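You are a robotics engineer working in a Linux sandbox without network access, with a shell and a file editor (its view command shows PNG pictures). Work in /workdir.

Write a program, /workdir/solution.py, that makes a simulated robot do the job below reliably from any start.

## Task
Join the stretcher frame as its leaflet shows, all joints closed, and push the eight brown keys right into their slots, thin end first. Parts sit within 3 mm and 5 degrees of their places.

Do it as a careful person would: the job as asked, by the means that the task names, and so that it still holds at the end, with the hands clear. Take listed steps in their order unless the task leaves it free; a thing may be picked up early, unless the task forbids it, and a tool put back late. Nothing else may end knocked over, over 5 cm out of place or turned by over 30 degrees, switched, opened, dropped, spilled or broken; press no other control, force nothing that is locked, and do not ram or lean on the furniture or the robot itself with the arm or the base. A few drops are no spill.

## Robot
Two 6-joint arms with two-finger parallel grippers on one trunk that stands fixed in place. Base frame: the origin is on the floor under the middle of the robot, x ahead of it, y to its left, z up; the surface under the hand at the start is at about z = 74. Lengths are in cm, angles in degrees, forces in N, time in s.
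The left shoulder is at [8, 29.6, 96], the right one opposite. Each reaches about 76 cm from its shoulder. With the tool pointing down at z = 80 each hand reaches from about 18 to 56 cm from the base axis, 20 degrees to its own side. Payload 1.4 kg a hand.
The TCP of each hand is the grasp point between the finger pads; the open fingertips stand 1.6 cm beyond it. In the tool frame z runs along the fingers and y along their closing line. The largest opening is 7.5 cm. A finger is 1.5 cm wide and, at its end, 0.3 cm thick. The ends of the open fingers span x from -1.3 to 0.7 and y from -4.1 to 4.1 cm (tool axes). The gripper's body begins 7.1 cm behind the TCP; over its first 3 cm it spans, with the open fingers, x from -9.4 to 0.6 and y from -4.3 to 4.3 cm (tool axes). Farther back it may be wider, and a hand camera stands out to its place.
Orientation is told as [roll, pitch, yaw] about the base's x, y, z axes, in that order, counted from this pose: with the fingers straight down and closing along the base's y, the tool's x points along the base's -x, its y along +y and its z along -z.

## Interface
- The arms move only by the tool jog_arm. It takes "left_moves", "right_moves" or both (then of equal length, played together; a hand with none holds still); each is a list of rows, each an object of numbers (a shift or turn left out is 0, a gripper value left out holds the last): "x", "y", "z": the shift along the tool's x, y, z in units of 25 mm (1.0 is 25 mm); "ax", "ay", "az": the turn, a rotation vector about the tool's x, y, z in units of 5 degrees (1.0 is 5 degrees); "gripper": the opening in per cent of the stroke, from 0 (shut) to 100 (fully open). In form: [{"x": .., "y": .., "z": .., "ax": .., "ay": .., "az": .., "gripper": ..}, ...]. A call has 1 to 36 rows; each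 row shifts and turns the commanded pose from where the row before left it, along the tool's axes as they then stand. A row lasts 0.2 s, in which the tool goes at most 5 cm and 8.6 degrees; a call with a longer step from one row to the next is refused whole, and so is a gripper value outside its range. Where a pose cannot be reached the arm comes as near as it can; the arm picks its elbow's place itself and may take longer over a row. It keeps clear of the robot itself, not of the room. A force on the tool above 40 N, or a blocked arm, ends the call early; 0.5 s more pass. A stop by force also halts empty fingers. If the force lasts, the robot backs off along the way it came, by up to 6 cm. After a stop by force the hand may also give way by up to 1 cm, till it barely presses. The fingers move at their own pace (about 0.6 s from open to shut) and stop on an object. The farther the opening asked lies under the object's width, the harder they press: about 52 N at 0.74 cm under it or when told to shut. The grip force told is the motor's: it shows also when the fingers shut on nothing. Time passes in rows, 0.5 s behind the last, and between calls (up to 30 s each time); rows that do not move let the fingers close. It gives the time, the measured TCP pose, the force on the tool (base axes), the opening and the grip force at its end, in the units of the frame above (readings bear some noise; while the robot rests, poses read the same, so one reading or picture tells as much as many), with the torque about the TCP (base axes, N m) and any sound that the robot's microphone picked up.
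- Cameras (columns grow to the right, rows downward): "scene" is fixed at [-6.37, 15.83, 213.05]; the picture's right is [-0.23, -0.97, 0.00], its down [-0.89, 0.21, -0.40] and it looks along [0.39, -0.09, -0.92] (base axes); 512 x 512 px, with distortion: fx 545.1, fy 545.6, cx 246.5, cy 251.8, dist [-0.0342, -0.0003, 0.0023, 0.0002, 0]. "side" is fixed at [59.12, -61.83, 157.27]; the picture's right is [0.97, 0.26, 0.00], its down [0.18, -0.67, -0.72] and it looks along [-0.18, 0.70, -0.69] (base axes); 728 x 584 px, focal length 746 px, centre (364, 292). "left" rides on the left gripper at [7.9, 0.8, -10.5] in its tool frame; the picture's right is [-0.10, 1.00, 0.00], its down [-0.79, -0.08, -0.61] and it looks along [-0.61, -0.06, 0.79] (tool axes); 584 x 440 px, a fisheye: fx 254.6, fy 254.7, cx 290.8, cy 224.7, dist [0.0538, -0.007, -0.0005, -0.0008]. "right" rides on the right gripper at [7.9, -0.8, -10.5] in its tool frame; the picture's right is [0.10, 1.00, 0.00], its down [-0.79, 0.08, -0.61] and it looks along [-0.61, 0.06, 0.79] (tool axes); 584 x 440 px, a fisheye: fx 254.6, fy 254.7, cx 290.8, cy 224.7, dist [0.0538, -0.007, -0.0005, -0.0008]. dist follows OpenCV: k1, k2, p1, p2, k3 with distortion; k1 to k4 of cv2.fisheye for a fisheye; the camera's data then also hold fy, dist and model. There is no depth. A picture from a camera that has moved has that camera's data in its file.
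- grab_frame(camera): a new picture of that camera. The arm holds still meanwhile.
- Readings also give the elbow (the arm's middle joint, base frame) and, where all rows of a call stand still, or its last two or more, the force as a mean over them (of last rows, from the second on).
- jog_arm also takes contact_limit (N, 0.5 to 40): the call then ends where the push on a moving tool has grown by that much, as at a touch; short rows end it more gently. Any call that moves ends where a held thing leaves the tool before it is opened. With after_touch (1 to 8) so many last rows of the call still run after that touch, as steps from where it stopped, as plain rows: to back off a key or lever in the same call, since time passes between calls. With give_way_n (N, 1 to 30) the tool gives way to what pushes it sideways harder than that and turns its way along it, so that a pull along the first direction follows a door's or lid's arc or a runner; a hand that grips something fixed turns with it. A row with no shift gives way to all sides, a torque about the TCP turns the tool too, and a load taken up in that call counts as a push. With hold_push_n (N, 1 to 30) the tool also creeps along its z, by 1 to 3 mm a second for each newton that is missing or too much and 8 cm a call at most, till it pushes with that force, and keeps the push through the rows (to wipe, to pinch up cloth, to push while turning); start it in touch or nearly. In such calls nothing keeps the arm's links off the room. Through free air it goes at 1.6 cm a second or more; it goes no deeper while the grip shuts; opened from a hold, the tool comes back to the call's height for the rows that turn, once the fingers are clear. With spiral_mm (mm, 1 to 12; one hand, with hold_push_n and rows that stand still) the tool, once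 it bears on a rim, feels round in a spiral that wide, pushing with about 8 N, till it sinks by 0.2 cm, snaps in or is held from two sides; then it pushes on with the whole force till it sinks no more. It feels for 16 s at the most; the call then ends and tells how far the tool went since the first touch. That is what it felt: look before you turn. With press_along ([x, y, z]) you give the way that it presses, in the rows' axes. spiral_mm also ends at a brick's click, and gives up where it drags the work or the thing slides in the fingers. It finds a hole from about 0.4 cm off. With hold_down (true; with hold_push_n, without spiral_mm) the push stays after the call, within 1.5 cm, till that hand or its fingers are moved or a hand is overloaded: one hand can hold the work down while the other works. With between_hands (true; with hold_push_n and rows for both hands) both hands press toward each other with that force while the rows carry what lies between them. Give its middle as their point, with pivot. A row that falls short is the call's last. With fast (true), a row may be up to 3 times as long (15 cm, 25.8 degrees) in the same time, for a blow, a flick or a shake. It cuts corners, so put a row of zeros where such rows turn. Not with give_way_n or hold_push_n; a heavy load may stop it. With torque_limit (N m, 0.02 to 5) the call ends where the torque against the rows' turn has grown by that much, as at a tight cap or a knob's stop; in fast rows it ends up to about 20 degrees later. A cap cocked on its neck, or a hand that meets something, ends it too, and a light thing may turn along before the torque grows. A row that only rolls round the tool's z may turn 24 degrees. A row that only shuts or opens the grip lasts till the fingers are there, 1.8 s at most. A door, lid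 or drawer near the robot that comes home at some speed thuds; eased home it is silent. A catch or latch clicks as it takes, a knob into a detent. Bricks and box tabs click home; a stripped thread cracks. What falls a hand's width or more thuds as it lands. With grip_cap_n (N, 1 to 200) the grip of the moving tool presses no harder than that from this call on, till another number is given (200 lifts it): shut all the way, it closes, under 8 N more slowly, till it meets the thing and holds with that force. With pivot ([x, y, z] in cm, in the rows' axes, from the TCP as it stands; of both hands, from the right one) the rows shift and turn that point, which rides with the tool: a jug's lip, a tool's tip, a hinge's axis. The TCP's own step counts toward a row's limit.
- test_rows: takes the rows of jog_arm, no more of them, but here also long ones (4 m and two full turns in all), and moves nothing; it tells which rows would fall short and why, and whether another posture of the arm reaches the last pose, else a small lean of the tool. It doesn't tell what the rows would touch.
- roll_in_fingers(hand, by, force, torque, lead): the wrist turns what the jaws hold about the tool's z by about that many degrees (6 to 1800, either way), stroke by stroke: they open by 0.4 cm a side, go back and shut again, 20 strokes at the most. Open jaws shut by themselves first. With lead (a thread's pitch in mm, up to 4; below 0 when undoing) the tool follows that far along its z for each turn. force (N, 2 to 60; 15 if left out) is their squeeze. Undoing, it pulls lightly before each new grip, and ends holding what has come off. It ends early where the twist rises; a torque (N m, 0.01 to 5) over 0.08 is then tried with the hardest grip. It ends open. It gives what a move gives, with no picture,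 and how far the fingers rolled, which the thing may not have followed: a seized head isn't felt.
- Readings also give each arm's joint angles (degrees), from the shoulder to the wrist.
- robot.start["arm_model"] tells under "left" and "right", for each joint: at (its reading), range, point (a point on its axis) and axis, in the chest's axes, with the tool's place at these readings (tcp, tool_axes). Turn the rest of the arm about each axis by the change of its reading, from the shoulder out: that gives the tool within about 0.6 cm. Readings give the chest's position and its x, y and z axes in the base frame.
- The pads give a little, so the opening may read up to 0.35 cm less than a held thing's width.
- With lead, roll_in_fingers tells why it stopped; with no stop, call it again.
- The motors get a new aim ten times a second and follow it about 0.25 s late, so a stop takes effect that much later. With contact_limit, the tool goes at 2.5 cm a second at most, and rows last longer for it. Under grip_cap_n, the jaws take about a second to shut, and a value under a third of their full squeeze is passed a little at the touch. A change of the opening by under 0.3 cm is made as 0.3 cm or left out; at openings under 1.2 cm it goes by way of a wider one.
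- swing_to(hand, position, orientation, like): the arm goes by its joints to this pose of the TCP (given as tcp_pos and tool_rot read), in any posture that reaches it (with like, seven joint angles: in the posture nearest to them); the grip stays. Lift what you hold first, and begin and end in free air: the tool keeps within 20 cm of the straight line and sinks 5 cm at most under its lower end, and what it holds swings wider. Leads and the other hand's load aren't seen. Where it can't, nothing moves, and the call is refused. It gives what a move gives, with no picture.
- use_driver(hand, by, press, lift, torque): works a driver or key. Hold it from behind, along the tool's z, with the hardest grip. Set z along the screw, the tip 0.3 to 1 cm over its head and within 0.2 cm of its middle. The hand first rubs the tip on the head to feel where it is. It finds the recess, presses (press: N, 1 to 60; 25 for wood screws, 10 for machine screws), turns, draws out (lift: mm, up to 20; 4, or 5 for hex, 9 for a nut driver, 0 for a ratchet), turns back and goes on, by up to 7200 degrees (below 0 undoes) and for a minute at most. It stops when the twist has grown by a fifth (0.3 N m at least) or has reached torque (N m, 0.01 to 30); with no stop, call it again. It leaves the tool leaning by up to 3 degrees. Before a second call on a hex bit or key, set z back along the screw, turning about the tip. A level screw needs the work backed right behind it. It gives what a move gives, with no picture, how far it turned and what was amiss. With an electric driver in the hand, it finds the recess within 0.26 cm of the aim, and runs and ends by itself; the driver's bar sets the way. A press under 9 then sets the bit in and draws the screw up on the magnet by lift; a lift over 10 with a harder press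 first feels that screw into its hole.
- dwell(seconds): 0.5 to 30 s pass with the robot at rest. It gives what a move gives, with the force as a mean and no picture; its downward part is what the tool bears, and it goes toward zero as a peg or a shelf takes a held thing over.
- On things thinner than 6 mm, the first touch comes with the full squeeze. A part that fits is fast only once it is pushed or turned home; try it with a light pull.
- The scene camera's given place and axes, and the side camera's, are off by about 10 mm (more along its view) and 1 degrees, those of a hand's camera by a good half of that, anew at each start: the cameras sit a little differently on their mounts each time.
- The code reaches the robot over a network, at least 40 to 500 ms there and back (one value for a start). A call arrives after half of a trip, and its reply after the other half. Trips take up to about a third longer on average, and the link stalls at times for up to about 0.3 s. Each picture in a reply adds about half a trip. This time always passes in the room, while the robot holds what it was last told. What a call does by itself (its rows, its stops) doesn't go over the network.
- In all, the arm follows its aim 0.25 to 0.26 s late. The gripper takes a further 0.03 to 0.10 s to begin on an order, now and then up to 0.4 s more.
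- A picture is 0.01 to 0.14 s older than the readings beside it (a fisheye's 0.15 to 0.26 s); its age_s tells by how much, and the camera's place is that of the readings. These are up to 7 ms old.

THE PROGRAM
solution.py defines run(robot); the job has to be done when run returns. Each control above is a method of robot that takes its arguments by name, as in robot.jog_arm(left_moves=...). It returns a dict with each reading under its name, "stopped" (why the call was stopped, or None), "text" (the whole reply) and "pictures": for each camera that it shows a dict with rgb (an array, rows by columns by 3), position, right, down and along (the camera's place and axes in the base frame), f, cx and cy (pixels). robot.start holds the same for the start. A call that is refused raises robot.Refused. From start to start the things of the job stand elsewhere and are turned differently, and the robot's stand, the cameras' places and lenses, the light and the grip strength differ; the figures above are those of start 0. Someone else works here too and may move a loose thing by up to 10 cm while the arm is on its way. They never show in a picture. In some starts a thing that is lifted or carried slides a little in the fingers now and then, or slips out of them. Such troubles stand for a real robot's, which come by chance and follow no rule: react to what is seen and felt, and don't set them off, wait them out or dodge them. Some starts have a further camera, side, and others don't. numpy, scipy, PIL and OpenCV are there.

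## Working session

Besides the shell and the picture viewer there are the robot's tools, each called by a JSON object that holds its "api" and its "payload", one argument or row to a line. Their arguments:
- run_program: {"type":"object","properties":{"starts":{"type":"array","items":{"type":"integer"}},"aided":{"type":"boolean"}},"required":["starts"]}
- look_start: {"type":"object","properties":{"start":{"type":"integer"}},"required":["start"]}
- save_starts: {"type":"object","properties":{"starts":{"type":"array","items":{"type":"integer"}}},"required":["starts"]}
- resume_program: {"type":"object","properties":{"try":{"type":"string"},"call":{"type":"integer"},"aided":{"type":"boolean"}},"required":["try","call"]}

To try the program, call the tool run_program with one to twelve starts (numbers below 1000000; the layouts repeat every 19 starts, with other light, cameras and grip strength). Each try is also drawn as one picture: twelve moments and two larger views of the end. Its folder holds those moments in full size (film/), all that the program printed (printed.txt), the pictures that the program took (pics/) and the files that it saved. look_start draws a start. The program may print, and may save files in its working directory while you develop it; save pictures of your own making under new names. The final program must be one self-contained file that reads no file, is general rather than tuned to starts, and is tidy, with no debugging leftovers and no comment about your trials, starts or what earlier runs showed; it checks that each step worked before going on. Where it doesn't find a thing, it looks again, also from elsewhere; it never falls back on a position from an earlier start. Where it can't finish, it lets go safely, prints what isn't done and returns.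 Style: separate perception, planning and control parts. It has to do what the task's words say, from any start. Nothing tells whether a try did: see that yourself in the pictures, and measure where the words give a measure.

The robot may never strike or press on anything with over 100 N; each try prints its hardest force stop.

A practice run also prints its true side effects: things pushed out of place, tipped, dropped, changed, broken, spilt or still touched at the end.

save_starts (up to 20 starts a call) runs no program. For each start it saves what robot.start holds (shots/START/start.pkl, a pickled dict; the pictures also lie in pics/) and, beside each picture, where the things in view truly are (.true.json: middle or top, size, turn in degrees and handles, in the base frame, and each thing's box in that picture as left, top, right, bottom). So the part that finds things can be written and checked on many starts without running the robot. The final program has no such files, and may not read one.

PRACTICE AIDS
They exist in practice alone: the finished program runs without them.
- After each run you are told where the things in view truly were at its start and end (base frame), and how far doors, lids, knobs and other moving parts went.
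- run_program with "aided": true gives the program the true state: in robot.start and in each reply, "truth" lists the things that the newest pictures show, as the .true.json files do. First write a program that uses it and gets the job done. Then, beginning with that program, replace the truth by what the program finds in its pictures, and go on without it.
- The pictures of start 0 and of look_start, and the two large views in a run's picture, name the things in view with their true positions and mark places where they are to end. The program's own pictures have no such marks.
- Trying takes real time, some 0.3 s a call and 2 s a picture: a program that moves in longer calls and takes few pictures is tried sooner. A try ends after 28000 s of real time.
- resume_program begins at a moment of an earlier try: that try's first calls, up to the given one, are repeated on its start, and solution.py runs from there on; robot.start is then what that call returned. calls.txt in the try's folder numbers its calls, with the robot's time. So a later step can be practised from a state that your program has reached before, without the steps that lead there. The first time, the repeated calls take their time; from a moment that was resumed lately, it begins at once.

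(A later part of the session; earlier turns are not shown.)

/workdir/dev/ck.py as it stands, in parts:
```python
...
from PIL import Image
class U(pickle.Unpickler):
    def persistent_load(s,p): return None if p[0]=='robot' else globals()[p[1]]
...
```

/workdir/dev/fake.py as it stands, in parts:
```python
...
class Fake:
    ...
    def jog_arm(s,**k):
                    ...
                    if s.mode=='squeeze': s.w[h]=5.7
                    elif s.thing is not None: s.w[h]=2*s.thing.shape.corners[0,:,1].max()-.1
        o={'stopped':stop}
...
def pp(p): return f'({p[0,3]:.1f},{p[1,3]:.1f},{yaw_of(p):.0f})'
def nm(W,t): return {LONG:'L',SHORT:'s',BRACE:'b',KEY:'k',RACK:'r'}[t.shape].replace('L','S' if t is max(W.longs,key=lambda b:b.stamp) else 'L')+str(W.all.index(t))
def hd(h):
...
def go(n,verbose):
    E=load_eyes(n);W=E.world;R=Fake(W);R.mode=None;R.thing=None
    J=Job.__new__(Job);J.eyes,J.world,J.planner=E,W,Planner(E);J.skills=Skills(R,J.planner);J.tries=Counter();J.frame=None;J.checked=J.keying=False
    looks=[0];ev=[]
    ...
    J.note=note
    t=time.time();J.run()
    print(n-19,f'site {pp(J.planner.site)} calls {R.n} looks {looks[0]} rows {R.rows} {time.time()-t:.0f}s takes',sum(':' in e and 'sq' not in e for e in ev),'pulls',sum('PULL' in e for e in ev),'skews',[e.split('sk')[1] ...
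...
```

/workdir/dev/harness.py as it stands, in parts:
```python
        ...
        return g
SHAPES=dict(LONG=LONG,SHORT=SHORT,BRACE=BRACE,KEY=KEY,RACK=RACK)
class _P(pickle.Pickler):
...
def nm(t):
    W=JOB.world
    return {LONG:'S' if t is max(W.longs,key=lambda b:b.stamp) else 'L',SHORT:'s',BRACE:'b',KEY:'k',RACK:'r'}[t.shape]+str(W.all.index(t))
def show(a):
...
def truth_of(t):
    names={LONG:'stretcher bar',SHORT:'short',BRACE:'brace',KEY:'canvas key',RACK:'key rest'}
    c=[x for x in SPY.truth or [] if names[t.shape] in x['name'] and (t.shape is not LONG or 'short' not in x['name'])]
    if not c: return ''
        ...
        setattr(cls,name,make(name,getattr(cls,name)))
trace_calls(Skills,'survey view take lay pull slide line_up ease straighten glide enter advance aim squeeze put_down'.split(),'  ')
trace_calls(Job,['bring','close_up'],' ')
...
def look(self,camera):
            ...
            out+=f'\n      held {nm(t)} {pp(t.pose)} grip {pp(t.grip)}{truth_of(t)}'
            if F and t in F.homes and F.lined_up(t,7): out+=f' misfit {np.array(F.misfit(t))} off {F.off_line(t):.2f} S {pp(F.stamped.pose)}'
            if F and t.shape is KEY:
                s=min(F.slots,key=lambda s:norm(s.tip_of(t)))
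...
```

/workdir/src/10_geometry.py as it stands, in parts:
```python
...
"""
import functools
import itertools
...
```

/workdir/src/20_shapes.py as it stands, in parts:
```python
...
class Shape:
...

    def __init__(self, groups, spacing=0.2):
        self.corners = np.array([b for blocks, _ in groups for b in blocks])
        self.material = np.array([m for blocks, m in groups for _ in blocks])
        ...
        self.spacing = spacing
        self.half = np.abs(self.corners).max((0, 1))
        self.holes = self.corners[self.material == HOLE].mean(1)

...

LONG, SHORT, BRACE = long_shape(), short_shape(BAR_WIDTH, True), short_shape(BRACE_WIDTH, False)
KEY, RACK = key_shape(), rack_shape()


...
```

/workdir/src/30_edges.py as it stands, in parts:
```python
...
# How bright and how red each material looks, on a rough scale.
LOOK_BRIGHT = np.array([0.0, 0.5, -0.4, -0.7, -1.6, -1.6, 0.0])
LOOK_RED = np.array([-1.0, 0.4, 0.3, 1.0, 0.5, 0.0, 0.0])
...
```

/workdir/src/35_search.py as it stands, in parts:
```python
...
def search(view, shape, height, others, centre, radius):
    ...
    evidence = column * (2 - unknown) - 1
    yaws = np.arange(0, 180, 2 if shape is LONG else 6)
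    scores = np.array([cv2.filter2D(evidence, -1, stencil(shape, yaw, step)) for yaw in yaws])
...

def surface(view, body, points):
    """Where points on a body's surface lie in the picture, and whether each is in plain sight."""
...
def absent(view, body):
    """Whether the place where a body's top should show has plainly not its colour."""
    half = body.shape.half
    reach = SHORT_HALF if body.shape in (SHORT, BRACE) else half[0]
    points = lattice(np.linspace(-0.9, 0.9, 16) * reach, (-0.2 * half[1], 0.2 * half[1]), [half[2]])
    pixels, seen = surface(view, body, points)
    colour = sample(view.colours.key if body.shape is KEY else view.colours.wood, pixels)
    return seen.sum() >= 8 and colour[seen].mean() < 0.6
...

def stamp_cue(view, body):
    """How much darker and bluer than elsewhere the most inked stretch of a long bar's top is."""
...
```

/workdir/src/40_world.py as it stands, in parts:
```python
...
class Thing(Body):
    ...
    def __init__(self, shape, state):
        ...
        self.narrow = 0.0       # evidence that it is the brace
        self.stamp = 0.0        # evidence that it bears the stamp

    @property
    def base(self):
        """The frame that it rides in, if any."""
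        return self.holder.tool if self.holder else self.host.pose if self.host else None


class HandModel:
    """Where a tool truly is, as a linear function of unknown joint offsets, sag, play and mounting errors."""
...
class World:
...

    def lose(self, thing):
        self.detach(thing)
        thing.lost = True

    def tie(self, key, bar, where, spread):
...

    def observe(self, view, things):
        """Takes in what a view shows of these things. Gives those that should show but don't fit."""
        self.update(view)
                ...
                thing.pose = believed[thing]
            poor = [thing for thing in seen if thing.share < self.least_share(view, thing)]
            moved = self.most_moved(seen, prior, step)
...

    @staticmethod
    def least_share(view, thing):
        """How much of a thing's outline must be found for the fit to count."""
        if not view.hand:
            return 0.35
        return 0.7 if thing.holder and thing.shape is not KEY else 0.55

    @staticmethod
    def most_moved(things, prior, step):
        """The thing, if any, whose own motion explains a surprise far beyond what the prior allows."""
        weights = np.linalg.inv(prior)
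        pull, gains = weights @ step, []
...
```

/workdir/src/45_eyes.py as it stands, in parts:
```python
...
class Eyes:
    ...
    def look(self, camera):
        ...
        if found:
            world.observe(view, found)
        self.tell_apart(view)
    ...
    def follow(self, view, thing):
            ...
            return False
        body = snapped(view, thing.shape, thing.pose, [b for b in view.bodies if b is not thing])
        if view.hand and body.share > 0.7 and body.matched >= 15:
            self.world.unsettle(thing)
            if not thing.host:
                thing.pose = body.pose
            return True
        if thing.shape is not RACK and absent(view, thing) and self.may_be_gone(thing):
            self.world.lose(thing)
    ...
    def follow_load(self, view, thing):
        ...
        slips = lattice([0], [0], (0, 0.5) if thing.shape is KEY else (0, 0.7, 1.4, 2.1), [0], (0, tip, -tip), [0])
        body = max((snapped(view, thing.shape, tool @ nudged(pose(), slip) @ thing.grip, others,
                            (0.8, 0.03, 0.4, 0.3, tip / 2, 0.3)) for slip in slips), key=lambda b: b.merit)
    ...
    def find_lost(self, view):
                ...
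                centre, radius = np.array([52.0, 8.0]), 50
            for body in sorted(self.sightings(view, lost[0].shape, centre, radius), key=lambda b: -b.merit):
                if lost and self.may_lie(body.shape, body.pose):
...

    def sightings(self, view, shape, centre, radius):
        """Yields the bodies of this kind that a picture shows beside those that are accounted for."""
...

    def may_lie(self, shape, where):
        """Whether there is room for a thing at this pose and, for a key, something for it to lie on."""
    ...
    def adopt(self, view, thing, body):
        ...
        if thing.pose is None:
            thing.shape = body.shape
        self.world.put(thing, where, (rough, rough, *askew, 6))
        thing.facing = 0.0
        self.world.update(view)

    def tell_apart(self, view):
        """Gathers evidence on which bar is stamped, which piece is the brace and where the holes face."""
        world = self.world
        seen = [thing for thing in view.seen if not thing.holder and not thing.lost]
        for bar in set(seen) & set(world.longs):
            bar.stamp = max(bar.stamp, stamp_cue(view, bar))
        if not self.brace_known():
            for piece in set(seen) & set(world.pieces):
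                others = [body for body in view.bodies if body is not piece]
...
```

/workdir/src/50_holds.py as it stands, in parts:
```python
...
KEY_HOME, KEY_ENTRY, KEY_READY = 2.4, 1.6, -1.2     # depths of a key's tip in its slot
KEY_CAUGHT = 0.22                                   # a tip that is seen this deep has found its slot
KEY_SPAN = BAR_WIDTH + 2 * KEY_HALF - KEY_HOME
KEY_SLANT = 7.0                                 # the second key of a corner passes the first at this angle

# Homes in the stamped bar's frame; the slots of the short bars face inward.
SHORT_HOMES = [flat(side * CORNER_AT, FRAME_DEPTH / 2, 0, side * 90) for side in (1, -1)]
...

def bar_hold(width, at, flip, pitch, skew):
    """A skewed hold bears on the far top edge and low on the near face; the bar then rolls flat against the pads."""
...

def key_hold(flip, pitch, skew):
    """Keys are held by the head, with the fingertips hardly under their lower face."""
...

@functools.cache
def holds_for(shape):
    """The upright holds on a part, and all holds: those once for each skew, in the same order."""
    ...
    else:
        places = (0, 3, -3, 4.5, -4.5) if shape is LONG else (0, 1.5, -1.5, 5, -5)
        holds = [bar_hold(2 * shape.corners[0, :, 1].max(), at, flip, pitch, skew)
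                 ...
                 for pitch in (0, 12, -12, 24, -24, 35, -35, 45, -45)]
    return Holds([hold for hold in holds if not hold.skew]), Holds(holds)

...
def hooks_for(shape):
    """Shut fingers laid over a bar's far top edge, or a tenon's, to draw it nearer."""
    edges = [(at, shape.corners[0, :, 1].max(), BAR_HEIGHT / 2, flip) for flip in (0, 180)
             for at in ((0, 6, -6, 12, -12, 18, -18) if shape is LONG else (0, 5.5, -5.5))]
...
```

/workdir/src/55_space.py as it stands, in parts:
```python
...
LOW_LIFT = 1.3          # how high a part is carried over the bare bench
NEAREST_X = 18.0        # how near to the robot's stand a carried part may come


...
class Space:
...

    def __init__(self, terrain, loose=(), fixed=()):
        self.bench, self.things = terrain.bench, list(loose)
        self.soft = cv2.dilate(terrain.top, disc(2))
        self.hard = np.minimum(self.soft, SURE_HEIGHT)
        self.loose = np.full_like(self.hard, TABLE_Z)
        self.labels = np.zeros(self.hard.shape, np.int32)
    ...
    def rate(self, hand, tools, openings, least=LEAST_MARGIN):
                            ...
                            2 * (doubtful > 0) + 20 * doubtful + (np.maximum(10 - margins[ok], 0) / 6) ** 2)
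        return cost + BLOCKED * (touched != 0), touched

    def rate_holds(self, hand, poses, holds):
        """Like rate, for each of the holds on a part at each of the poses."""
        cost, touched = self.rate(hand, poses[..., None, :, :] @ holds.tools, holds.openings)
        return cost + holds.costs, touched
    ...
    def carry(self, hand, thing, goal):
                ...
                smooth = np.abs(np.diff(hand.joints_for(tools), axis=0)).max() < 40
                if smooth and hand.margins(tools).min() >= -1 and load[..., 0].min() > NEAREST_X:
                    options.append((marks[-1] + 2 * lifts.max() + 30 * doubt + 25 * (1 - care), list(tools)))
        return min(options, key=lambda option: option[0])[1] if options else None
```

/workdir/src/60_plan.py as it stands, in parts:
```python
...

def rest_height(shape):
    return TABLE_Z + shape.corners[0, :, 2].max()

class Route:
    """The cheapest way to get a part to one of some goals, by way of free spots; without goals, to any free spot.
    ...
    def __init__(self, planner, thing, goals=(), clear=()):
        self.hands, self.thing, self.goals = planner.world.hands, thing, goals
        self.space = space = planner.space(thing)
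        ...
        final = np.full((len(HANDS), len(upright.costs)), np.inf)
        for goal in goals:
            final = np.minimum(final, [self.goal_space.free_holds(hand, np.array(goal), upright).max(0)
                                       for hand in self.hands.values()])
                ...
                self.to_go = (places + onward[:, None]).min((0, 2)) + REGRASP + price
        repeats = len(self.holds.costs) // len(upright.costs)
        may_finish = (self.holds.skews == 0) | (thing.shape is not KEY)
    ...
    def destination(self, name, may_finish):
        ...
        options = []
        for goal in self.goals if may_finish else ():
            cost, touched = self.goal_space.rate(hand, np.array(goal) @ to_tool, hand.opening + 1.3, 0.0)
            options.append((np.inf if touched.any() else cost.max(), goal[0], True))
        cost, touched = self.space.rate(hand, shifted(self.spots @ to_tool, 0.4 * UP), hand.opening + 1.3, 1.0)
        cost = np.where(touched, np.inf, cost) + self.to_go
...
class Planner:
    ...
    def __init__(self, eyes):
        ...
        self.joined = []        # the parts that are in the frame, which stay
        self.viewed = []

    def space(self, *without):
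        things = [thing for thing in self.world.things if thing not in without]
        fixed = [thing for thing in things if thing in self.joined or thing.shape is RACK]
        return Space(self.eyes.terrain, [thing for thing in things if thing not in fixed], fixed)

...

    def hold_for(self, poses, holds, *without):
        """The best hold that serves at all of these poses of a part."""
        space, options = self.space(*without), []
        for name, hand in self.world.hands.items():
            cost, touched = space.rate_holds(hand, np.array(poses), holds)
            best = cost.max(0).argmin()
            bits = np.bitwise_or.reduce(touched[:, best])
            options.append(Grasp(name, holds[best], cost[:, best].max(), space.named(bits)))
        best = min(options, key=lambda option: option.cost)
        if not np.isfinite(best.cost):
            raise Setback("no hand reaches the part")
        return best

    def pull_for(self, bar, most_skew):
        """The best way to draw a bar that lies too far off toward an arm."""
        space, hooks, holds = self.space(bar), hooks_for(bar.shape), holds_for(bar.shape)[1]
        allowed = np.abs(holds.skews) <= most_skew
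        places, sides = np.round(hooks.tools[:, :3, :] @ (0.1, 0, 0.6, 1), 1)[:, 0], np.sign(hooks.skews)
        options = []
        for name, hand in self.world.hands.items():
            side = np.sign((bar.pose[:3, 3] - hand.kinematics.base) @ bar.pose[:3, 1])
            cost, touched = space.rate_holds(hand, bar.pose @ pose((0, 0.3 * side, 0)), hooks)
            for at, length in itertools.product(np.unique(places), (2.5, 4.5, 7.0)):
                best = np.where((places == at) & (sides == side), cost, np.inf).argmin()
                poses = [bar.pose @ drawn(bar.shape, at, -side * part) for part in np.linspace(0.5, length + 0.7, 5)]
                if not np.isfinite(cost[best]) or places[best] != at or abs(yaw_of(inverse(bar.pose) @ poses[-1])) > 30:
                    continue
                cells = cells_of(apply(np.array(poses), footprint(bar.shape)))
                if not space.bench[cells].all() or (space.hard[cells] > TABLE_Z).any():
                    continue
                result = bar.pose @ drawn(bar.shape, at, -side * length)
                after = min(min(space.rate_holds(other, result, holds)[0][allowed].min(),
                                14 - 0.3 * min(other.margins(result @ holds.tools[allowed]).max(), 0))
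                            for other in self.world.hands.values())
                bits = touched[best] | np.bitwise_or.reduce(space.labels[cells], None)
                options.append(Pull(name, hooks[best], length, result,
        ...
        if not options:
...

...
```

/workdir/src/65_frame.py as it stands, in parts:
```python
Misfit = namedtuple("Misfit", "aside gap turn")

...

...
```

```bash
cd /workdir && cat > /tmp/e1.py <<'E'
exec(open('/workdir/dev/sub.py').read())
# ---- shapes
sub('20','''    def __init__(self, groups, spacing=0.2):
        self.corners''','''    def __init__(self, groups, spacing=0.2, kind=None):
        self.kind = kind or self        # the upright shape, if this one is a bar that lies on its side
        self.corners''')
sub('20','''        self.half = np.abs(self.corners).max((0, 1))
''','''        self.half, self.core = np.abs(self.corners).max((0, 1)), np.abs(self.corners[0]).max(0)
''')
sub('20','''LONG, SHORT, BRACE = long_shape(), short_shape(BAR_WIDTH, True), short_shape(BRACE_WIDTH, False)
KEY, RACK = key_shape(), rack_shape()
''','''def on_its_side(shape):
    """A bar that has rolled over by a quarter turn."""
    blocks = shape.corners[shape.material == WOOD][:, [0, 2, 1, 3, 4, 6, 5, 7]]
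    return Shape([(blocks[..., [0, 2, 1]], WOOD)], kind=shape)


LONG, SHORT, BRACE = long_shape(), short_shape(BAR_WIDTH, True), short_shape(BRACE_WIDTH, False)
KEY, RACK = key_shape(), rack_shape()
ROLLED = {shape: on_its_side(shape) for shape in (LONG, SHORT, BRACE)}


def rest_height(shape):
    return TABLE_Z if shape is RACK else TABLE_Z + shape.core[2]
''')
between('60','def rest_height','class Route','')
sub('30','[0.0, 0.5, -0.4, -0.7, -1.6, -1.6, 0.0]','[0.0, 0.5, -0.4, -0.4, -1.6, -1.6, 0.0]')
# ---- search
sub('35','2 if shape is LONG else 6','2 if shape.kind is LONG else 6')
sub('35','''    half = body.shape.half
    reach = SHORT_HALF if body.shape in (SHORT, BRACE) else half[0]
    points = lattice(np.linspace(-0.9, 0.9, 16) * reach, (-0.2 * half[1], 0.2 * half[1]), [half[2]])
    pixels, seen = surface(view, body, points)
''','''    pixels, seen = surface(view, body, lattice(np.linspace(-0.9, 0.9, 16), (-0.2, 0.2), [1]) * body.shape.core)
''')
sub('35','''def stamp_cue''','''def holes_on_top(view, bar):
    """Whether a bar that lies on its side has its holes up."""
    return hole_cue(view, Body(bar.shape.kind, bar.pose @ pose(matrix=rot((90, 0, 0))))) > 0.4


def stamp_cue''')
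# ---- world
sub('40','''        self.stamp = 0.0        # evidence that it bears the stamp
''','''        self.stamp = 0.0        # evidence that it bears the stamp
        self.tumbled = False    # it may have rolled over since it was last in a hand
''')
sub('40','''    def lose(self, thing):
        self.detach(thing)
''','''    def lose(self, thing):
        thing.tumbled |= thing.holder is not None and thing.shape is not KEY
        self.detach(thing)
''')
sub('40','''    def observe(self, view, things):
        """Takes in what a view shows of these things. Gives those that should show but don't fit."""''','''    def observe(self, view, things, wary=True):
        """Takes in what a view shows of these things. Gives those that should show but don't fit."""''')
sub('40','self.least_share(view, thing)]','self.least_share(view, thing, wary)]')
between('40','    def least_share','    @staticmethod\n    def most_moved','''    def least_share(view, thing, wary):
        """How much of a thing's outline must be found for the fit to count; a bar that has slid still fits in part."""
        if not view.hand:
            return 0.35
        return 0.75 if wary and thing.holder and thing.shape is not KEY else 0.55

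''')
# ---- eyes
sub('45','world.observe(view, found)','world.observe(view, found, wary=False)')
between('45','        body = snapped(view, thing.shape, thing.pose, [b','        if thing.shape is not RACK and absent','''        shapes = [thing.shape.kind, ROLLED[thing.shape.kind]] if thing.tumbled else [thing.shape]
        body = best_fit(view, shapes, thing.pose, [body for body in view.bodies if body is not thing])
        if view.hand and body.share > 0.7 and body.matched >= 15:
            self.world.unsettle(thing)
            if not thing.host:
                thing.shape, thing.pose = body.shape, body.pose
            return True
''')
between('45','        body = max((snapped(view, thing.shape, tool @','        self.world.unsettle(thing)\n        return True\n\n    def find_lost','''        bodies = [snapped(view, thing.shape, tool @ nudged(pose(), slip) @ thing.grip, others,
                          (0.8, 0.03, 0.4, 0.3, tip / 2, 0.3)) for slip in slips]
        body = max(bodies, key=lambda body: body.merit + 0.2 * (body is bodies[0]))
        if body.share > 0.7:
            thing.grip = inverse(tool) @ body.pose
            self.world.carry()
''')
sub('45','self.sightings(view, lost[0].shape, centre, radius)','self.sightings(view, lost, centre, radius)')
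between('45','    def sightings','    def may_lie','''    def sightings(self, view, lost, centre, radius):
        """Yields the bodies like the lost things that a picture shows beside those that are accounted for."""
        shape = lost[0].shape.kind
        shapes = [SHORT, BRACE] if shape in (SHORT, BRACE) else [shape]
        shapes += [ROLLED[thing.shape.kind] for thing in lost if thing.tumbled]
        for height in KEY_HEIGHTS if shape is KEY else [rest_height(shape)]:
            for rough in itertools.islice(search(view, shapes[0], height, view.bodies, centre, radius), 14):
                if not self.may_lie(shape, rough):
                    continue
                body = max((best_fit(view, shapes, rough @ flat(0, 0, 0, end), view.bodies)
                            for end in ((0, 180) if shape is KEY else (0,))), key=lambda body: body.merit)
                if body.merit > (0.5 if view.hand else 0.25 if shape is RACK else 0.4) and body.matched >= 8:
                    yield body

''')
sub('35','''def surface(view''','''def best_fit(view, shapes, where, others):
    """Like snapped, for the best of several shapes; a bar is taken to lie on its side only if that is plain."""
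    bodies = [snapped(view, shape, level(where, rest_height(shape)) if shape.kind in ROLLED else where, others)
              for shape in shapes]
    return max(bodies, key=lambda body: body.merit - 0.08 * (body.shape is not body.shape.kind))


def surface(view''')
sub('45','''            thing.shape = body.shape
        self.world.put(thing, where, (rough, rough, *askew, 6))
        thing.facing = 0.0
''','''            thing.shape = body.shape
        elif thing.tumbled:
            thing.shape = thing.shape.kind if body.shape is body.shape.kind else ROLLED[thing.shape.kind]
            where = level(where, rest_height(thing.shape))
        self.world.put(thing, where, (rough, rough, *askew, 6))
        thing.facing = min(thing.facing, 1.0)
''')
sub('45','''        seen = [thing for thing in view.seen if not thing.holder and not thing.lost]
''','''        seen = [thing for thing in view.seen if not (thing.holder or thing.lost or thing.tumbled)]
''')
sub('45','''        if not self.brace_known():
''','''        if not self.brace_known() and all(piece.shape is piece.shape.kind for piece in world.pieces):
''')
# ---- holds
between('50','def bar_hold','def key_hold','''def headroom(shape, points):
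    """How high the lowest of these points that lie over a bar is above it."""
    over = (np.abs(points[:, :2]) < shape.core[:2] + 0.3).all(1)
    return (points[over, 2] - shape.core[2]).min(initial=np.inf)


def bar_hold(shape, depth, at, flip, pitch, skew):
    """A hold with the fingertips this far under a bar's top, or as far as the hand's body and its camera allow.

    A skewed hold bears on the far top edge and low on the near face; the bar then rolls flat against the pads.
    """
    sine, cosine = np.sin(np.radians(abs(skew))), np.cos(np.radians(skew))
    opening = 2 * shape.core[1] * cosine + 2.7 * sine + (1.2 if skew else 1.6)
    height = shape.core[2] - depth + tip_drop(pitch, skew, opening)
    held = tool_at(np.array([at, 0, height]), flip, pitch, 0)
    lack = max(0.2 - headroom(shape, apply(held, PALM)), 1.8 - headroom(shape, apply(held, LENS)), 0)
    aside = (0.35 - height) * np.tan(np.radians(skew))
    cost = 0.08 * abs(at) + (pitch / 30) ** 2 + (skew / 12) ** 2 + lack
    if depth - lack < (2.6 if skew else min(depth, 2.0)):
        cost = np.inf
    return Hold(tool_at(np.array([at, aside, height + lack]), flip, pitch, skew), opening, cost, skew)


''')
between('50','        places = (0, 3, -3','    return Holds([hold for hold in holds if not','''        places = (0, 3, -3, 4.5, -4.5) if shape.kind is LONG else (0, 1.5, -1.5, 5, -5)
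        depths = [2 * shape.core[2] - 0.5] + [SHALLOW] * (shape is not shape.kind)
        holds = [bar_hold(shape, depth, at, flip, pitch, skew) for skew in (0, 8, -8, 15, -15, 21, -21)
                 for depth in depths for at in places for flip in (0, 180)
                 for pitch in (0, 12, -12, 24, -24, 35, -35, 45, -45)]
''')
between('50','    edges = [(at, shape.corners','@functools.cache\ndef squeezes_for','''    edges = [(at, *shape.core[1:], flip) for flip in (0, 180)
             for at in ((0, 6, -6, 12, -12, 18, -18) if shape.kind is LONG else (0, 5.5, -5.5))]
    if shape.kind is not LONG:
        edges += [(at, *shape.corners[1, :, 1:].max(0), flip) for at, flip in ((8.3, 0), (-8.3, 180))]
    hooks = []
    for (at, half, top, flip), side, lean, pitch in itertools.product(edges, (1, -1), range(30, 63, 4),
                                                                      (0, 15, -15, 30, -30)):
        tool = tool_at(np.array([at, side * half, top]), flip, pitch, side * lean)
        tool = tool @ pose((0, 0.45 * np.sign(tool[2, 1]), 1.0))
        if headroom(shape, apply(tool, HAND_POINTS[HAND_POINTS[:, 2] < -1])) > 0.15:
            cost = (lean / 30) ** 2 + (pitch / 30) ** 2 + 0.06 * (shape.core[0] - abs(at))
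            hooks.append(Hold(tool, 0.0, cost, side * lean))
    return Holds(hooks)


@functools.cache
def key_touches():
    """Shut fingertips set on a key, to drag it."""
    return Holds([Hold(tool_at(np.array([at, 0, KEY_THICK / 2]), flip, pitch, skew), 0.0,
                       abs(at) + (pitch / 15) ** 2 + (skew / 15) ** 2, skew)
                  for at, flip, pitch, skew in lattice((0, -1.6, 1.6), range(0, 360, 45), (0, 15, -15), (0, 15, -15))])


def tipped(shape, side, angle):
    """How a bar moves, in its own frame, as it is tipped to one side over its lower edge."""
    edge = shape.core * (0, side, -1)
    return pose(edge, rot((-side * angle, 0, 0))) @ pose(-edge)


''')
sub('50','''KEY_SLANT = 7.0  ''','''KEY_SLANT = 7.0  ''')
sub('50','''# Homes in the stamped''','''SHALLOW, TIPPING = 1.3, 62.0    # a bar on its side is held this near its top, and let go at this tilt
PALM = lattice(np.linspace(-9.4, 0.6, 11), np.linspace(-4.3, 4.3, 7), [-6.8])       # in the tool frame
LENS = np.array([[7.9, 0.0, -10.5]])

# Homes in the stamped''')
# ---- space
sub('55','''NEAREST_X = 18.0        # how near to the robot's stand a carried part may come
''','''STAND_X, STAND_TOP = 16.0, 93.0     # the room that the robot's own stand takes
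''')
sub('55','load[..., 0].min() > NEAREST_X','load[..., 0].min() > STAND_X + 2')
sub('55','2 * lifts.max() + 30 * doubt','6 * lifts.max() + 30 * doubt')
sub('55','''    def __init__(self, terrain, loose=(), fixed=()):
        self.bench, self.things = terrain.bench, list(loose)
''','''    def __init__(self, terrain, loose=(), fixed=(), shunned=()):
        self.bench, self.things, self.shunned = terrain.bench, list(loose), shunned
''')
sub('55','''        self.loose = np.full_like''','''        self.hard[MAP_X < STAND_X] = STAND_TOP
        self.loose = np.full_like''')
sub('55','''        return cost + BLOCKED * (touched != 0), touched

    def rate_holds(self, hand, poses, holds):''','''        for failed in (tool for other, tool in self.shunned if other is hand):
            apart = np.abs(tools - failed)
            cost += 4 * np.exp(-apart[..., :2, 3].sum(-1) / 5 - apart[..., :3, :3].sum((-2, -1)))
        return cost + BLOCKED * (touched != 0), touched

    def rate_holds(self, hand, poses, holds, least=LEAST_MARGIN):''')
sub('55','holds.tools, holds.openings)','holds.tools, holds.openings, least)')
# ---- plan
sub('60','self.hands, self.thing, self.goals = planner.world.hands, thing, goals','self.hands, self.thing, self.goals = planner.world.hands, thing, np.array(goals)')
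between('60','        for goal in goals:\n','        repeats =','''        if len(goals):
            final = np.array([self.goal_space.free_holds(hand, self.goals, upright).max(1).min(0)
                              for hand in self.hands.values()])
        self.to_go = np.full(len(price), np.inf) if len(goals) else price
        for _ in range(3):
            by_spot = (places + self.to_go[:, None]).min(1, initial=np.inf)
            if len(goals):
                onward = np.minimum(final, by_spot)
                self.to_go = (places + onward[:, None]).min((0, 2)) + REGRASP + price
''')
between('60','        for goal in self.goals if may_finish','        cost, touched = self.space.rate(hand, shifted(self.spots','''        if may_finish and len(self.goals):
            cost, touched = self.goal_space.rate(hand, self.goals @ to_tool, hand.opening + 1.3, 0.0)
            cost = np.where(touched, np.inf, cost).max(1)
            options += [(cost[k], self.goals[k, 0], True) for k in np.argsort(cost)[:6]]
''')
sub('60','''        self.viewed = []

''','''        self.viewed = []        # where the hands' cameras have looked from
        self.shunned = []       # the hands and poses at which something went wrong

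''')
sub('60','if thing not in fixed], fixed)','if thing not in fixed], fixed, self.shunned[-12:])')
between('60','    def hold_for','    def pull_for','''    def hold_for(self, poses, holds, *without):
        """The best hold that serves at all of these poses of a part; if it must be, close to the arm's limits."""
        space, options = self.space(*without), []
        for (name, hand), least in itertools.product(self.world.hands.items(), (LEAST_MARGIN, -1.5)):
            cost, touched = space.rate_holds(hand, np.array(poses), holds, least)
            best = cost.max(0).argmin()
            bits = np.bitwise_or.reduce(touched[:, best])
            options.append(Grasp(name, holds[best], cost[:, best].max() + 5 * (least < 0), space.named(bits)))
        best = min(options, key=lambda option: option.cost)
        if not np.isfinite(best.cost):
            raise Setback("no hand reaches the part")
        return best

    def press_for(self, frame):
        """The long bar by which to press the frame shut, and the hold; the push is to take the frame toward its site."""
        outward = (self.site - frame.stamped.pose)[:3, 3] @ self.site[:3, 1]
        options = []
        for bar, price in ((frame.closing, 0.0), (frame.stamped, 1.0 - 4 * outward)):
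            with contextlib.suppress(Setback):
                grasp = self.hold_for([bar.pose, bar.pose @ pose((0, 0.8, 0))], holds_for(LONG)[0], bar)
                options.append((grasp.cost + price, bar, grasp))
        if not options:
            raise Setback("no hand reaches the frame")
        return min(options, key=lambda option: option[0])[1:]

    def tippings(self, bar, side):
        """Goals for a bar that lies on its side: the ways through which it is tipped upright at free spots."""
        space = self.space(bar)
        spots, _ = self.spots(bar.shape, space, ())
        cells = cells_of(apply(spots @ tipped(bar.shape, side, 90), bar.shape.corners.reshape(-1, 3)))
        spots = spots[space.bench[cells].all(1)]
        swept = lattice(np.linspace(-1, 1, 21) * bar.shape.half[0], side * np.array([1.5, 3.5, 5.5]), [0])
        spots = spots[space.room()[cells_of(apply(spots, swept))].min(1) > 1]
        last = tipped(bar.shape, side, TIPPING)
        way = np.array([pose(), tipped(bar.shape, side, TIPPING / 2), last, last @ pose(6 * UP)])
        return spots[::len(spots) // 400 + 1, None] @ shifted(way, np.outer((0, 0.5, 0.5, 0.5), UP))

    def drag_for(self, key):
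        """Where to drag a key that can't be taken as it lies, and the touch for that."""
        space = self.space(key)
        steps = lattice(np.arange(-4, 5), np.arange(-4, 5), [0])
        ways = shifted(np.tile(key.pose, (4, len(steps), 1, 1)), np.linspace(0.25, 1, 4)[:, None, None] * steps)
        room = space.room()[cells_of(apply(ways, footprint(KEY)))]
        cost = np.min([space.free_holds(hand, ways[-1], holds_for(KEY)[1]).min(1) for hand in self.world.hands.values()], 0)
        cost += 0.5 * np.linalg.norm(steps, axis=1) + 20 * (room == 0).mean((0, 2)) - np.minimum(room[-1].min(1), 3)
        if not np.isfinite(cost.min()):
            raise Setback("a key can't be taken where it lies")
        return self.hold_for([key.pose, ways[-1, cost.argmin()]], key_touches(), key), steps[cost.argmin()]

''')
sub('10','import functools','import contextlib\nimport functools')
# ---- frame
sub('65','key=lambda piece: piece.shape is BRACE)','key=lambda piece: piece.shape.kind is BRACE)')
sub('65','''    def entered(self, bar):
        return self.lined_up(bar, TENON_LENGTH - 0.3)
''','''    def gap_at(self, piece):
        """How far the joints at a piece's two ends are open together."""
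        _, gap, turn = self.misfit(self.closing)
        return gap + np.radians(turn) * self.homes[piece][0, 3]

    def entered(self, bar):
        """Whether the tenons of all joints that this bar closes are in their mortises."""
        if bar is not self.closing:
            return self.lined_up(bar, ENTERED)
        return self.lined_up(bar, 2 * ENTERED) and all(
            self.entered(piece) and self.gap_at(piece) - self.misfit(piece).gap < ENTERED for piece in self.pieces)
''')
sub('65','''Misfit = namedtuple''','''ENTERED = TENON_LENGTH - 0.3        # a joint that is open less than this has its tenon in its mortise

Misfit = namedtuple''')
sub('65','''        _, gap, turn = self.misfit(self.closing)
        for piece in filter(self.entered, self.pieces):
            room = gap + np.radians(turn) * self.homes[piece][0, 3] if self.entered(self.closing) else np.inf
''','''        for piece in filter(self.entered, self.pieces):
            room = self.gap_at(piece) if self.entered(self.closing) else np.inf
''')
between('65','    def openness','    def key_in','''    def widest_gap(self):
        return max(map(self.gap_at, self.pieces))

    def racking(self):
        """How far the closing bar lies aside of its place, judged by how the pieces lean."""
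        weights = [self.world.deviation(piece)[5] ** -2 for piece in self.pieces]
        return -np.radians(np.average([self.misfit(piece).turn for piece in self.pieces], weights=weights)) * FRAME_DEPTH

    def openness(self):
        """How far the joined frame is from being shut and square."""
        return max(self.widest_gap(), abs(self.misfit(self.closing).aside))

    def link_pieces(self):
        """The pieces follow the long bars: lays the believed ones between the mortises."""
        aside = self.misfit(self.closing).aside
        for piece in self.pieces:
            home = shifted(self.homes[piece], (aside / 2, np.clip(self.misfit(piece).gap, 0, max(self.gap_at(piece), 0)), 0))
            piece.pose = level(self.stamped.pose, BAR_Z) @ home @ flat(0, 0, 0, -np.degrees(aside / FRAME_DEPTH))
        self.world.carry()

''')
# ---- arm
sub('70','''    @property
    def load(self):''','''    @property
    def lead(self):
        """How far the command lies from where the arm has got to."""
        return difference(self.command, self.model.reading)

    @property
    def load(self):''')
sub('70','''        lead = difference(self.command, self.model.reading)
        if norm(lead[:3]) > 0.6 or norm(lead[3:]) > 2.0:''','''        if norm(self.lead[:3]) > 0.6 or norm(self.lead[3:]) > 2.0:''')
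sub('70','lead = difference(self.command, self.model.reading)[:3]','lead = self.lead[:3]')
sub('70','''    def press_to(''','''    def shove(self, step):
        """Shifts the tool over the bench against friction: the command goes ahead till the readings have followed."""
        end = self.model.reading[:3, 3] + step
        for _ in range(14):
            left = (end - self.model.reading[:3, 3]) * (1, 1, 0)
            if norm(left) < 0.06 or norm(self.lead[:3]) > 4:
                break
            self.nudge(unit(left) * min(norm(left) + 0.04, 0.5), 0.25)

    def press_to(''')
# ---- skills
sub('75','''        self.arms = {name: Arm(robot, self.world, name) for name in HANDS}
''','''        self.arms = {name: Arm(robot, self.world, name) for name in HANDS}
        self.aimed = []     # the hand and the pose that it was last sent to
''')
sub('75','''        arm = self.arms[name]
        arm.move(*self.planner.space().travel(arm.model, tool, opening), opening=opening)
''','''        arm = self.arms[name]
        self.aimed = [(arm.model, tool)]
        arm.move(*self.planner.space().travel(arm.model, tool, opening), opening=opening)
''')
sub('75','''        self.reach(name, tool, FULL_OPENING)
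        self.eyes.look(name)
''','''        self.reach(name, tool, FULL_OPENING)
        return self.eyes.look(name)
''')
between('75','    def descend','    def take','''    @staticmethod
    def descend(arm, tool, tolerance):
        for _ in range(2):
            arm.steer(tool, speed=0.8, shift=tolerance, turn=0.6, contact_limit=TOUCH)
            miss = difference(tool, arm.tool)[:3]
            if norm(miss) < 0.4:
                break
            if arm.lead[:3] @ unit(miss) > 0.8:
                raise Setback("the fingers are blocked")

''')
sub('75','''        self.check_grip(arm)
        return arm

    @staticmethod
    def grips(arm):
        width = 2 * arm.load.shape.corners[0, :, 1].max()
        return -0.5 < arm.opening - width < 0.6
''','''        if not is_key:
            self.feel_side(arm)
        self.check_grip(arm)
        return arm

    @staticmethod
    def feel_side(arm):
        """A bar is higher than wide, so the opening tells whether it lies on its side."""
        bar = arm.load
        for shape in (bar.shape.kind, ROLLED[bar.shape.kind]):
            if -0.13 < arm.opening - 2 * shape.core[1] < 0.06:
                bar.tumbled = False
                if shape is not bar.shape:
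                    bar.shape = shape
                    raise Setback("the bar lies on another face")

    @staticmethod
    def grips(arm):
        return -0.5 < arm.opening - 2 * arm.load.shape.core[1] < 0.6
''')
sub('75','''    def carry(self, arm, path):
''','''    def carry(self, arm, path):
        self.aimed = [(arm.model, path[-1])]
''')
sub('75','''        self.world.put(bar, plan.result, (1, 1, 0.003, 0.02, 0.02, 6))
''','''        self.world.put(bar, plan.result, (1, 1, 0.003, 0.02, 0.02, 6))
        bar.tumbled = True
''')
sub('75','''    def jolt(self, frame):''','''    def drag(self, key, grasp, step):
        """Sets the shut fingertips on a key and drags it over the bench."""
        arm = self.hover(grasp.name, 0.0, key, lambda: backed_off(key.pose @ grasp.hold.tool, BAR_TOP + 0.3), 0.0)
        self.descend(arm, key.pose @ grasp.hold.tool, 0.1)
        arm.press_to(arm.model.reading[2, 3], PRELOAD)
        self.world.put(key, shifted(key.pose, step), (0.7, 0.7, 0.003, 0.02, 0.02, 12))
        arm.shove(step)
        arm.relax()
        self.withdraw(arm, BAR_TOP)

    def tip_over(self, arm, where, side):
        """Tips the bar in the hand, which lies on its side, over its edge and lets it fall upright."""
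        bar = arm.load
        shape, to_tool = bar.shape, inverse(bar.grip)
        tools = [where @ tipped(shape, side, angle) @ to_tool for angle in np.linspace(0, TIPPING, 6)]
        arm.move(*shifted(tools, LOW_LIFT * UP), speed=1.5, turn=5.0)
        with contextlib.suppress(Setback):
            arm.steer(tools[-1], speed=0.5, shift=0.12, turn=1.0, contact_limit=TOUCH)
        self.let_go(arm, 0.5)
        bar.shape, bar.tumbled, bar.facing = shape.kind, True, min(bar.facing, 1.0)
        self.world.put(bar, level(where @ tipped(shape, side, 90), BAR_Z), (1, 1, 0.003, 0.02, 0.02, 4))
        arm.move(arm.tool @ pose((0, 0, -4)), speed=0.6)
        arm.move(in_reach(arm.model, shifted(arm.tool, 5 * UP)), speed=1.5)
        self.eyes.look(arm.name)

    def jolt(self, frame):''')
between('75','        if frame.entered(bar):\n            if bar is not frame.closing:','        for attempt in range(5)','''        if frame.entered(bar):
            arm.press_to(floor, PRELOAD)
            self.ease(arm, frame)
''')
between('75','            self.glide(arm, frame, TENON_LENGTH - 0.8)','    def line_up','''            self.glide(arm, frame, ENTERED - 0.6)
        for gap in (0.5, 0.0, 0.0):
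            if frame.misfit(bar).gap > gap + 0.15:
                self.glide(arm, frame, gap)
        arm.relax()
        if bar is frame.closing:
            self.square_up(arm, frame)
        else:
            self.straighten(arm, frame)
        self.leave_bar(arm)

    def press(self, frame, bar, grasp):
        """Presses the joined frame shut by one of its long bars."""
        arm = self.take(bar, grasp.name, grasp.hold)
        self.square_up(arm, frame)
        self.leave_bar(arm)

    def square_up(self, arm, frame):
        """Pushes the long bar in the hand against the rest, and shifts it along itself till the frame is square."""
        bar = arm.load
        others = [other for other in frame.bars() if other is not bar]
        arm.grip(0, LIGHT_GRIP)
        self.world.seat(bar, (0.04, 0.02, 0.08, 0.3, 0.5, 0.3))
        self.settle(arm)
        push = max(frame.widest_gap(), 0) + 0.1
        for _ in range(5):
            arm.shove(bar.pose[:3, :3] @ (frame.racking(), min(push, 1.0), 0))
            self.settle(arm)
            self.world.shift(others, max(-frame.misfit(frame.closing).gap, 0) * bar.pose[:3, 1])
            frame.link_pieces()
            self.world.loosen(others, (0.15, 0.2, 0, 0, 0, 0.6), bar.pose)
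            for piece in frame.pieces:
                self.world.loosen([piece], (0.05, 0.1, 0, 0, 0, 1.0), piece.pose)
            self.jolt(frame)
            self.eyes.look(arm.name)
            push = max(push - 1.0, 0.05)
            if any(other.lost for other in others):
                raise Setback("the frame has moved")
            if abs(frame.racking()) < 0.08 and push < 0.1:
                break
        arm.relax()

    def leave_bar(self, arm):
        bar = arm.load
        self.let_go(arm)
        self.world.loosen([bar], (0.05, 0.05, 0.1, 1, 1, 0.3))
        self.world.rest([bar], BAR_Z)
        self.withdraw(arm, BAR_TOP)

''')
sub('75','if ahead < (0.06 if gap > -0.1 else 0.15):','if ahead < 0.06:')
between('75','        depth, way = slot.tip_of(key)[0], slot.key_at(0, True)[:3, 0]','    def leave_key','''        for above in (0.05, -0.25, 0.35):
            depth, way = slot.tip_of(key)[0], slot.key_at(0, True)[:3, 0]
            if depth <= KEY_CAUGHT:
                arm.nudge(self.aim(arm, slot, above), 0.2)
                depth = self.advance(arm, frame, slot, way, 0.32, 6)
            gain = np.inf
            while KEY_CAUGHT < depth < KEY_ENTRY - 0.3 and gain > 0.25:
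                gain = self.advance(arm, frame, slot, (KEY_ENTRY + 0.15 - depth) * way, 0.18, 5) - depth
                depth += gain
            if depth > KEY_HELD:
                self.leave_key(arm, slot)
                return self.withdraw(arm, BAR_TOP)
            arm.nudge(-(max(depth, 0) + 1.2) * way, 0.3)
            self.look_at_load(arm)
            if frame.openness() > 1.2:
                break
        raise Setback("a key does not go in")

''')
sub('50','''KEY_CAUGHT = 0.22                                   # a tip that is seen this deep has found its slot
''','''KEY_CAUGHT = 0.22                                   # a tip that is seen this deep has found its slot
KEY_HELD = 1.2                                      # from here on the jaws can span the key and its bar
''')
sub('75','''            try:
                where, path, _ = Route''','''            try:
                arm.move(in_reach(arm.model, shifted(arm.tool, (0.5 + self.rise_of(arm)) * UP)), speed=1.5)
                where, path, _ = Route''')
sub('75','''    def lift(self, arm):''','''    @staticmethod
    def rise_of(arm):
        """How far a key in the hand must rise to clear the bars; a bar stays low."""
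        return max(BAR_TOP + 1 - arm.load.pose[2, 3], 0) if arm.load.shape is KEY else 0.0

    def lift(self, arm):''')
# ---- job
sub('80','''                    if not (self.find_parts() or self.get_acquainted() or self.join() or self.key_up() or self.close_up()):
''','''                    steps = (self.find_parts, self.get_acquainted, self.right_bars, self.join, self.key_up, self.close_up)
                    if not any(step() for step in steps):
''')
sub('80','''    def note(self, setback):
''','''    def note(self, setback):
        self.planner.shunned += self.skills.aimed
''')
sub('80','''    def join(self):''','''    def right_bars(self):
        """Tips a bar that has rolled onto its side back, to the side from which it came."""
        for bar in self.world.longs + self.world.pieces:
            if bar.shape is bar.shape.kind:
                self.tip_sides.pop(bar, None)
            elif not self.may_try(12, "tip", bar):
                raise GiveUp("a bar lies on its side")
            elif bar not in self.tip_sides:
                view = self.skills.view(apply(bar.pose, footprint(bar.shape) * (0.7, 1, -1)))
                self.tip_sides[bar] = 1 if holes_on_top(view, bar) else -1
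                return True
            else:
                side = self.tip_sides[bar]
                return self.bring(bar, self.planner.tippings(bar, side),
                                  finish=lambda arm, where: self.skills.tip_over(arm, where, side))
        return False

    def join(self):''')
sub('80','''        self.frame = None           # known''','''        self.tip_sides = {}         # to which side each bar that has rolled over is to be tipped
        self.frame = None           # known''')
sub('80','self.may_try(8, "press again") and self.slide(closing)','self.may_try(8, "press again") and self.press()')
sub('80','''        return frame.openness() > 0.15 and self.may_try(3, "press", self.keying) and self.slide(frame.closing)
''','''        return frame.openness() > 0.18 and self.may_try(4, "press", self.keying) and self.press()

    def press(self):
        self.checked = False
        bar, grasp = self.planner.press_for(self.frame)
        if grasp.blockers:
            return self.bring(grasp.blockers[0], clear=zones_at(LONG, bar.pose, 1.0))
        self.skills.press(self.frame, bar, grasp)
        return True
''')
sub('80','''np.array([SHORT_HALF if bar.shape is not LONG else LONG_HALF, BAR_WIDTH / 2]) + 0.2)
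                for where in way]''','''bar.shape.core[:2] + 0.2) for where in way]''')
sub('80','if depth > 1.2:','if depth > KEY_HELD:')
sub('80','''slot.key_at(KEY_ENTRY, True)]], slot=slot)''','''slot.key_at(KEY_ENTRY, True)]],
                           finish=lambda arm, _: self.skills.enter(arm, frame, slot))''')
sub('80','''    def bring(self, thing, goals=(), clear=(), slot=None):
        """One step toward getting a part to a goal or, without goals, out of the zones to keep clear."""''','''    def bring(self, thing, goals=(), clear=(), finish=None):
        """One step toward getting a part to a goal or, without goals, out of the zones to keep clear.

        At the goal it is laid down, unless finish tells what to do there.
        """''')
sub('80','if goals and thing.shape is not KEY:','if len(goals) and not finish:')
sub('80','''            self.tries["take", thing] += 1
            skills.view(thing.pose[None, :3, 3])
            raise Setback("a key can't be taken where it lies")
''','''            self.tries["take", thing] += 1
            if self.tries["take", thing] % 2:
                skills.view(thing.pose[None, :3, 3])
            else:
                skills.drag(thing, *planner.drag_for(thing))
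            return True
''')
sub('80','''        if is_goal and slot:
            skills.enter(arm, self.frame, slot)
        else:
            skills.lay(arm, where)
''','''        (finish if is_goal and finish else skills.lay)(arm, where)
''')
E
python3 /tmp/e1.py && python3 - <<'E'
p='/workdir/dev/harness.py';s=open(p).read()
s=s.replace("SHAPES=dict(LONG=LONG,SHORT=SHORT,BRACE=BRACE,KEY=KEY,RACK=RACK)","R_LONG,R_SHORT,R_BRACE=ROLLED.values()\nSHAPES=dict(LONG=LONG,SHORT=SHORT,BRACE=BRACE,KEY=KEY,RACK=RACK,R_LONG=R_LONG,R_SHORT=R_SHORT,R_BRACE=R_BRACE)")
s=s.replace("RACK:'r'}[t.shape]+str(W.all.index(t))","RACK:'r'}[t.shape.kind]+str(W.all.index(t))+('R' if t.shape is not t.shape.kind else '')")
s=s.replace("names[t.shape] in x['name'] and (t.shape is not LONG","names[t.shape.kind] in x['name'] and (t.shape.kind is not LONG")
s=s.replace("squeeze put_down'","squeeze put_down press square_up drag tip_over'")
s=s.replace("""out+=f' misfit {np.array(F.misfit(t))} off {F.off_line(t):.2f} S {pp(F.stamped.pose)}'""","""out+=f' misfit {np.array(F.misfit(t))} off {F.off_line(t):.2f} S {pp(F.stamped.pose)}'
            if F and t.shape is LONG and F.entered(F.closing): out+=f' RACK {F.racking():.2f} gap {F.widest_gap():.2f}'""")
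open(p,'w').write(s)
p='/workdir/dev/ck.py';s=open(p).read()
s=s.replace("class U(","R_LONG,R_SHORT,R_BRACE=ROLLED.values()\nclass U(");open(p,'w').write(s)
p='/workdir/dev/fake.py';s=open(p).read()
s=s.replace("J.checked=J.keying=False","J.checked=J.keying=False;J.tip_sides={}").replace("2*s.thing.shape.corners[0,:,1].max()-.1","2*s.thing.shape.core[1]-.04").replace("[t.shape].replace","[t.shape.kind].replace")
open(p,'w').write(s)
E
bash dev/all.sh
```

```text
0 site (50.2,26.0,90) calls 440 looks 224 rows 3654 21s takes 28 pulls 0 skews ['-15', '8', '8']
1 site (56.2,34.0,90) calls 442 looks 222 rows 3721 20s takes 28 pulls 1 skews ['21', '15', '8', '8']
2 site (51.0,4.0,90) calls 374 looks 187 rows 3028 18s takes 22 pulls 0 skews ['-21', '8']
3 site (45.0,16.0,90) calls 376 looks 189 rows 3160 20s takes 22 pulls 0 skews ['8']
4 site (51.8,22.0,90) calls 422 looks 216 rows 3501 20s takes 26 pulls 0 skews ['-15', '8', '8']
5 site (50.2,14.0,90) calls 445 looks 221 rows 3853 20s takes 29 pulls 2 skews ['8', '8', '-8', '8', '8']
6 site (52.5,26.0,90) calls 438 looks 223 rows 3583 19s takes 28 pulls 0 skews ['21', '-8']
7 site (51.0,28.0,90) calls 448 looks 228 rows 3664 22s takes 29 pulls 0 skews ['21']
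8 site (54.8,4.0,90) calls 390 looks 192 rows 3183 17s takes 23 pulls 0 skews ['-21', '-15', '8', '8']
9 site (50.2,26.0,90) calls 438 looks 223 rows 3611 22s takes 28 pulls 0 skews ['21', '8', '-16']
10 site (51.0,24.0,90) calls 438 looks 221 rows 3569 22s takes 27 pulls 0 skews ['-21', '-8']
11 site (57.0,30.0,90) calls 434 looks 222 rows 3562 19s takes 27 pulls 0 skews ['-8', '-21', '16', '8']
12 site (46.5,18.0,90) calls 425 looks 212 rows 3587 24s takes 26 pulls 0 skews ['8', '8']
13 site (54.8,4.0,90) calls 384 looks 190 rows 3202 17s takes 23 pulls 1 skews ['21', '-15', '8', '8']
14 site (50.2,24.0,90) calls 431 looks 219 rows 3665 21s takes 27 pulls 0 skews ['-15']
15 site (55.5,32.0,90) calls 435 looks 222 rows 3660 20s takes 28 pulls 1 skews ['8', '-21', '21', '8']
16 site (55.5,-4.0,90) calls 404 looks 198 rows 3505 19s takes 25 pulls 1 skews ['8', '-15', '8', '8']
17 site (52.5,26.0,90) calls 435 looks 223 rows 3549 20s takes 28 pulls 0 skews ['-21', '-16']
18 site (57.0,-4.0,90) calls 398 looks 195 rows 3344 18s takes 24 pulls 0 skews ['-15', '-15', '8']
```

```bash
cd /workdir/dev && python3 - <<'E'
p='fake.py';s=open(p).read()
s=s.replace("    t=time.time();J.run()","""    if os.environ.get('ROLL'):
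        J.planner.choose_site();b=W.all[int(os.environ['ROLL'])];b.shape=ROLLED[b.shape];b.pose=level(b.pose,rest_height(b.shape))
        globals()['holes_on_top']=lambda v,b:n%2
        wrapf('tip_over',lambda a,w,s:f'TIP {pp(w)} {s}')
        def stop(): raise GiveUp([e for e in ev])
        J.join=stop
    t=time.time();J.run()""")
open(p,'w').write(s)
E
for r in 1 3 5; do ROLL=$r python3 fake.py 0 1 5 7 13 16 2>&1 | grep -v "^Not done\|site (" | cut -c1-250; done
```

```text
Traceback (most recent call last):
  File "/workdir/dev/fake.py", line 72, in <module>
    for a in sys.argv[1:]: go(int(a)+19,len(sys.argv)==2)
                           ~~^^^^^^^^^^^^^^^^^^^^^^^^^^^^
  File "/workdir/dev/fake.py", line 69, in go
    t=time.time();J.run()
                  ~~~~~^^
  File "solution", line 2722, in run
  File "solution", line 2722, in <genexpr>
  File "solution", line 2793, in right_bars
  File "solution", line 761, in holes_on_top
  File "solution", line 752, in hole_cue
  File "solution", line 729, in surface
AttributeError: 'V' object has no attribute 'local'
Traceback (most recent call last):
  File "/workdir/dev/fake.py", line 72, in <module>
    for a in sys.argv[1:]: go(int(a)+19,len(sys.argv)==2)
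                           ~~^^^^^^^^^^^^^^^^^^^^^^^^^^^^
  File "/workdir/dev/fake.py", line 69, in go
    t=time.time();J.run()
                  ~~~~~^^
  File "solution", line 2722, in run
  File "solution", line 2722, in <genexpr>
  File "solution", line 2793, in right_bars
  File "solution", line 761, in holes_on_top
  File "solution", line 752, in hole_cue
  File "solution", line 729, in surface
AttributeError: 'V' object has no attribute 'local'
Traceback (most recent call last):
  File "/workdir/dev/fake.py", line 72, in <module>
    for a in sys.argv[1:]: go(int(a)+19,len(sys.argv)==2)
                           ~~^^^^^^^^^^^^^^^^^^^^^^^^^^^^
  File "/workdir/dev/fake.py", line 69, in go
    t=time.time();J.run()
                  ~~~~~^^
  File "solution", line 2722, in run
  File "solution", line 2722, in <genexpr>
  File "solution", line 2793, in right_bars
  File "solution", line 761, in holes_on_top
  File "solution", line 752, in hole_cue
  File "solution", line 729, in surface
AttributeError: 'V' object has no attribute 'local'
```

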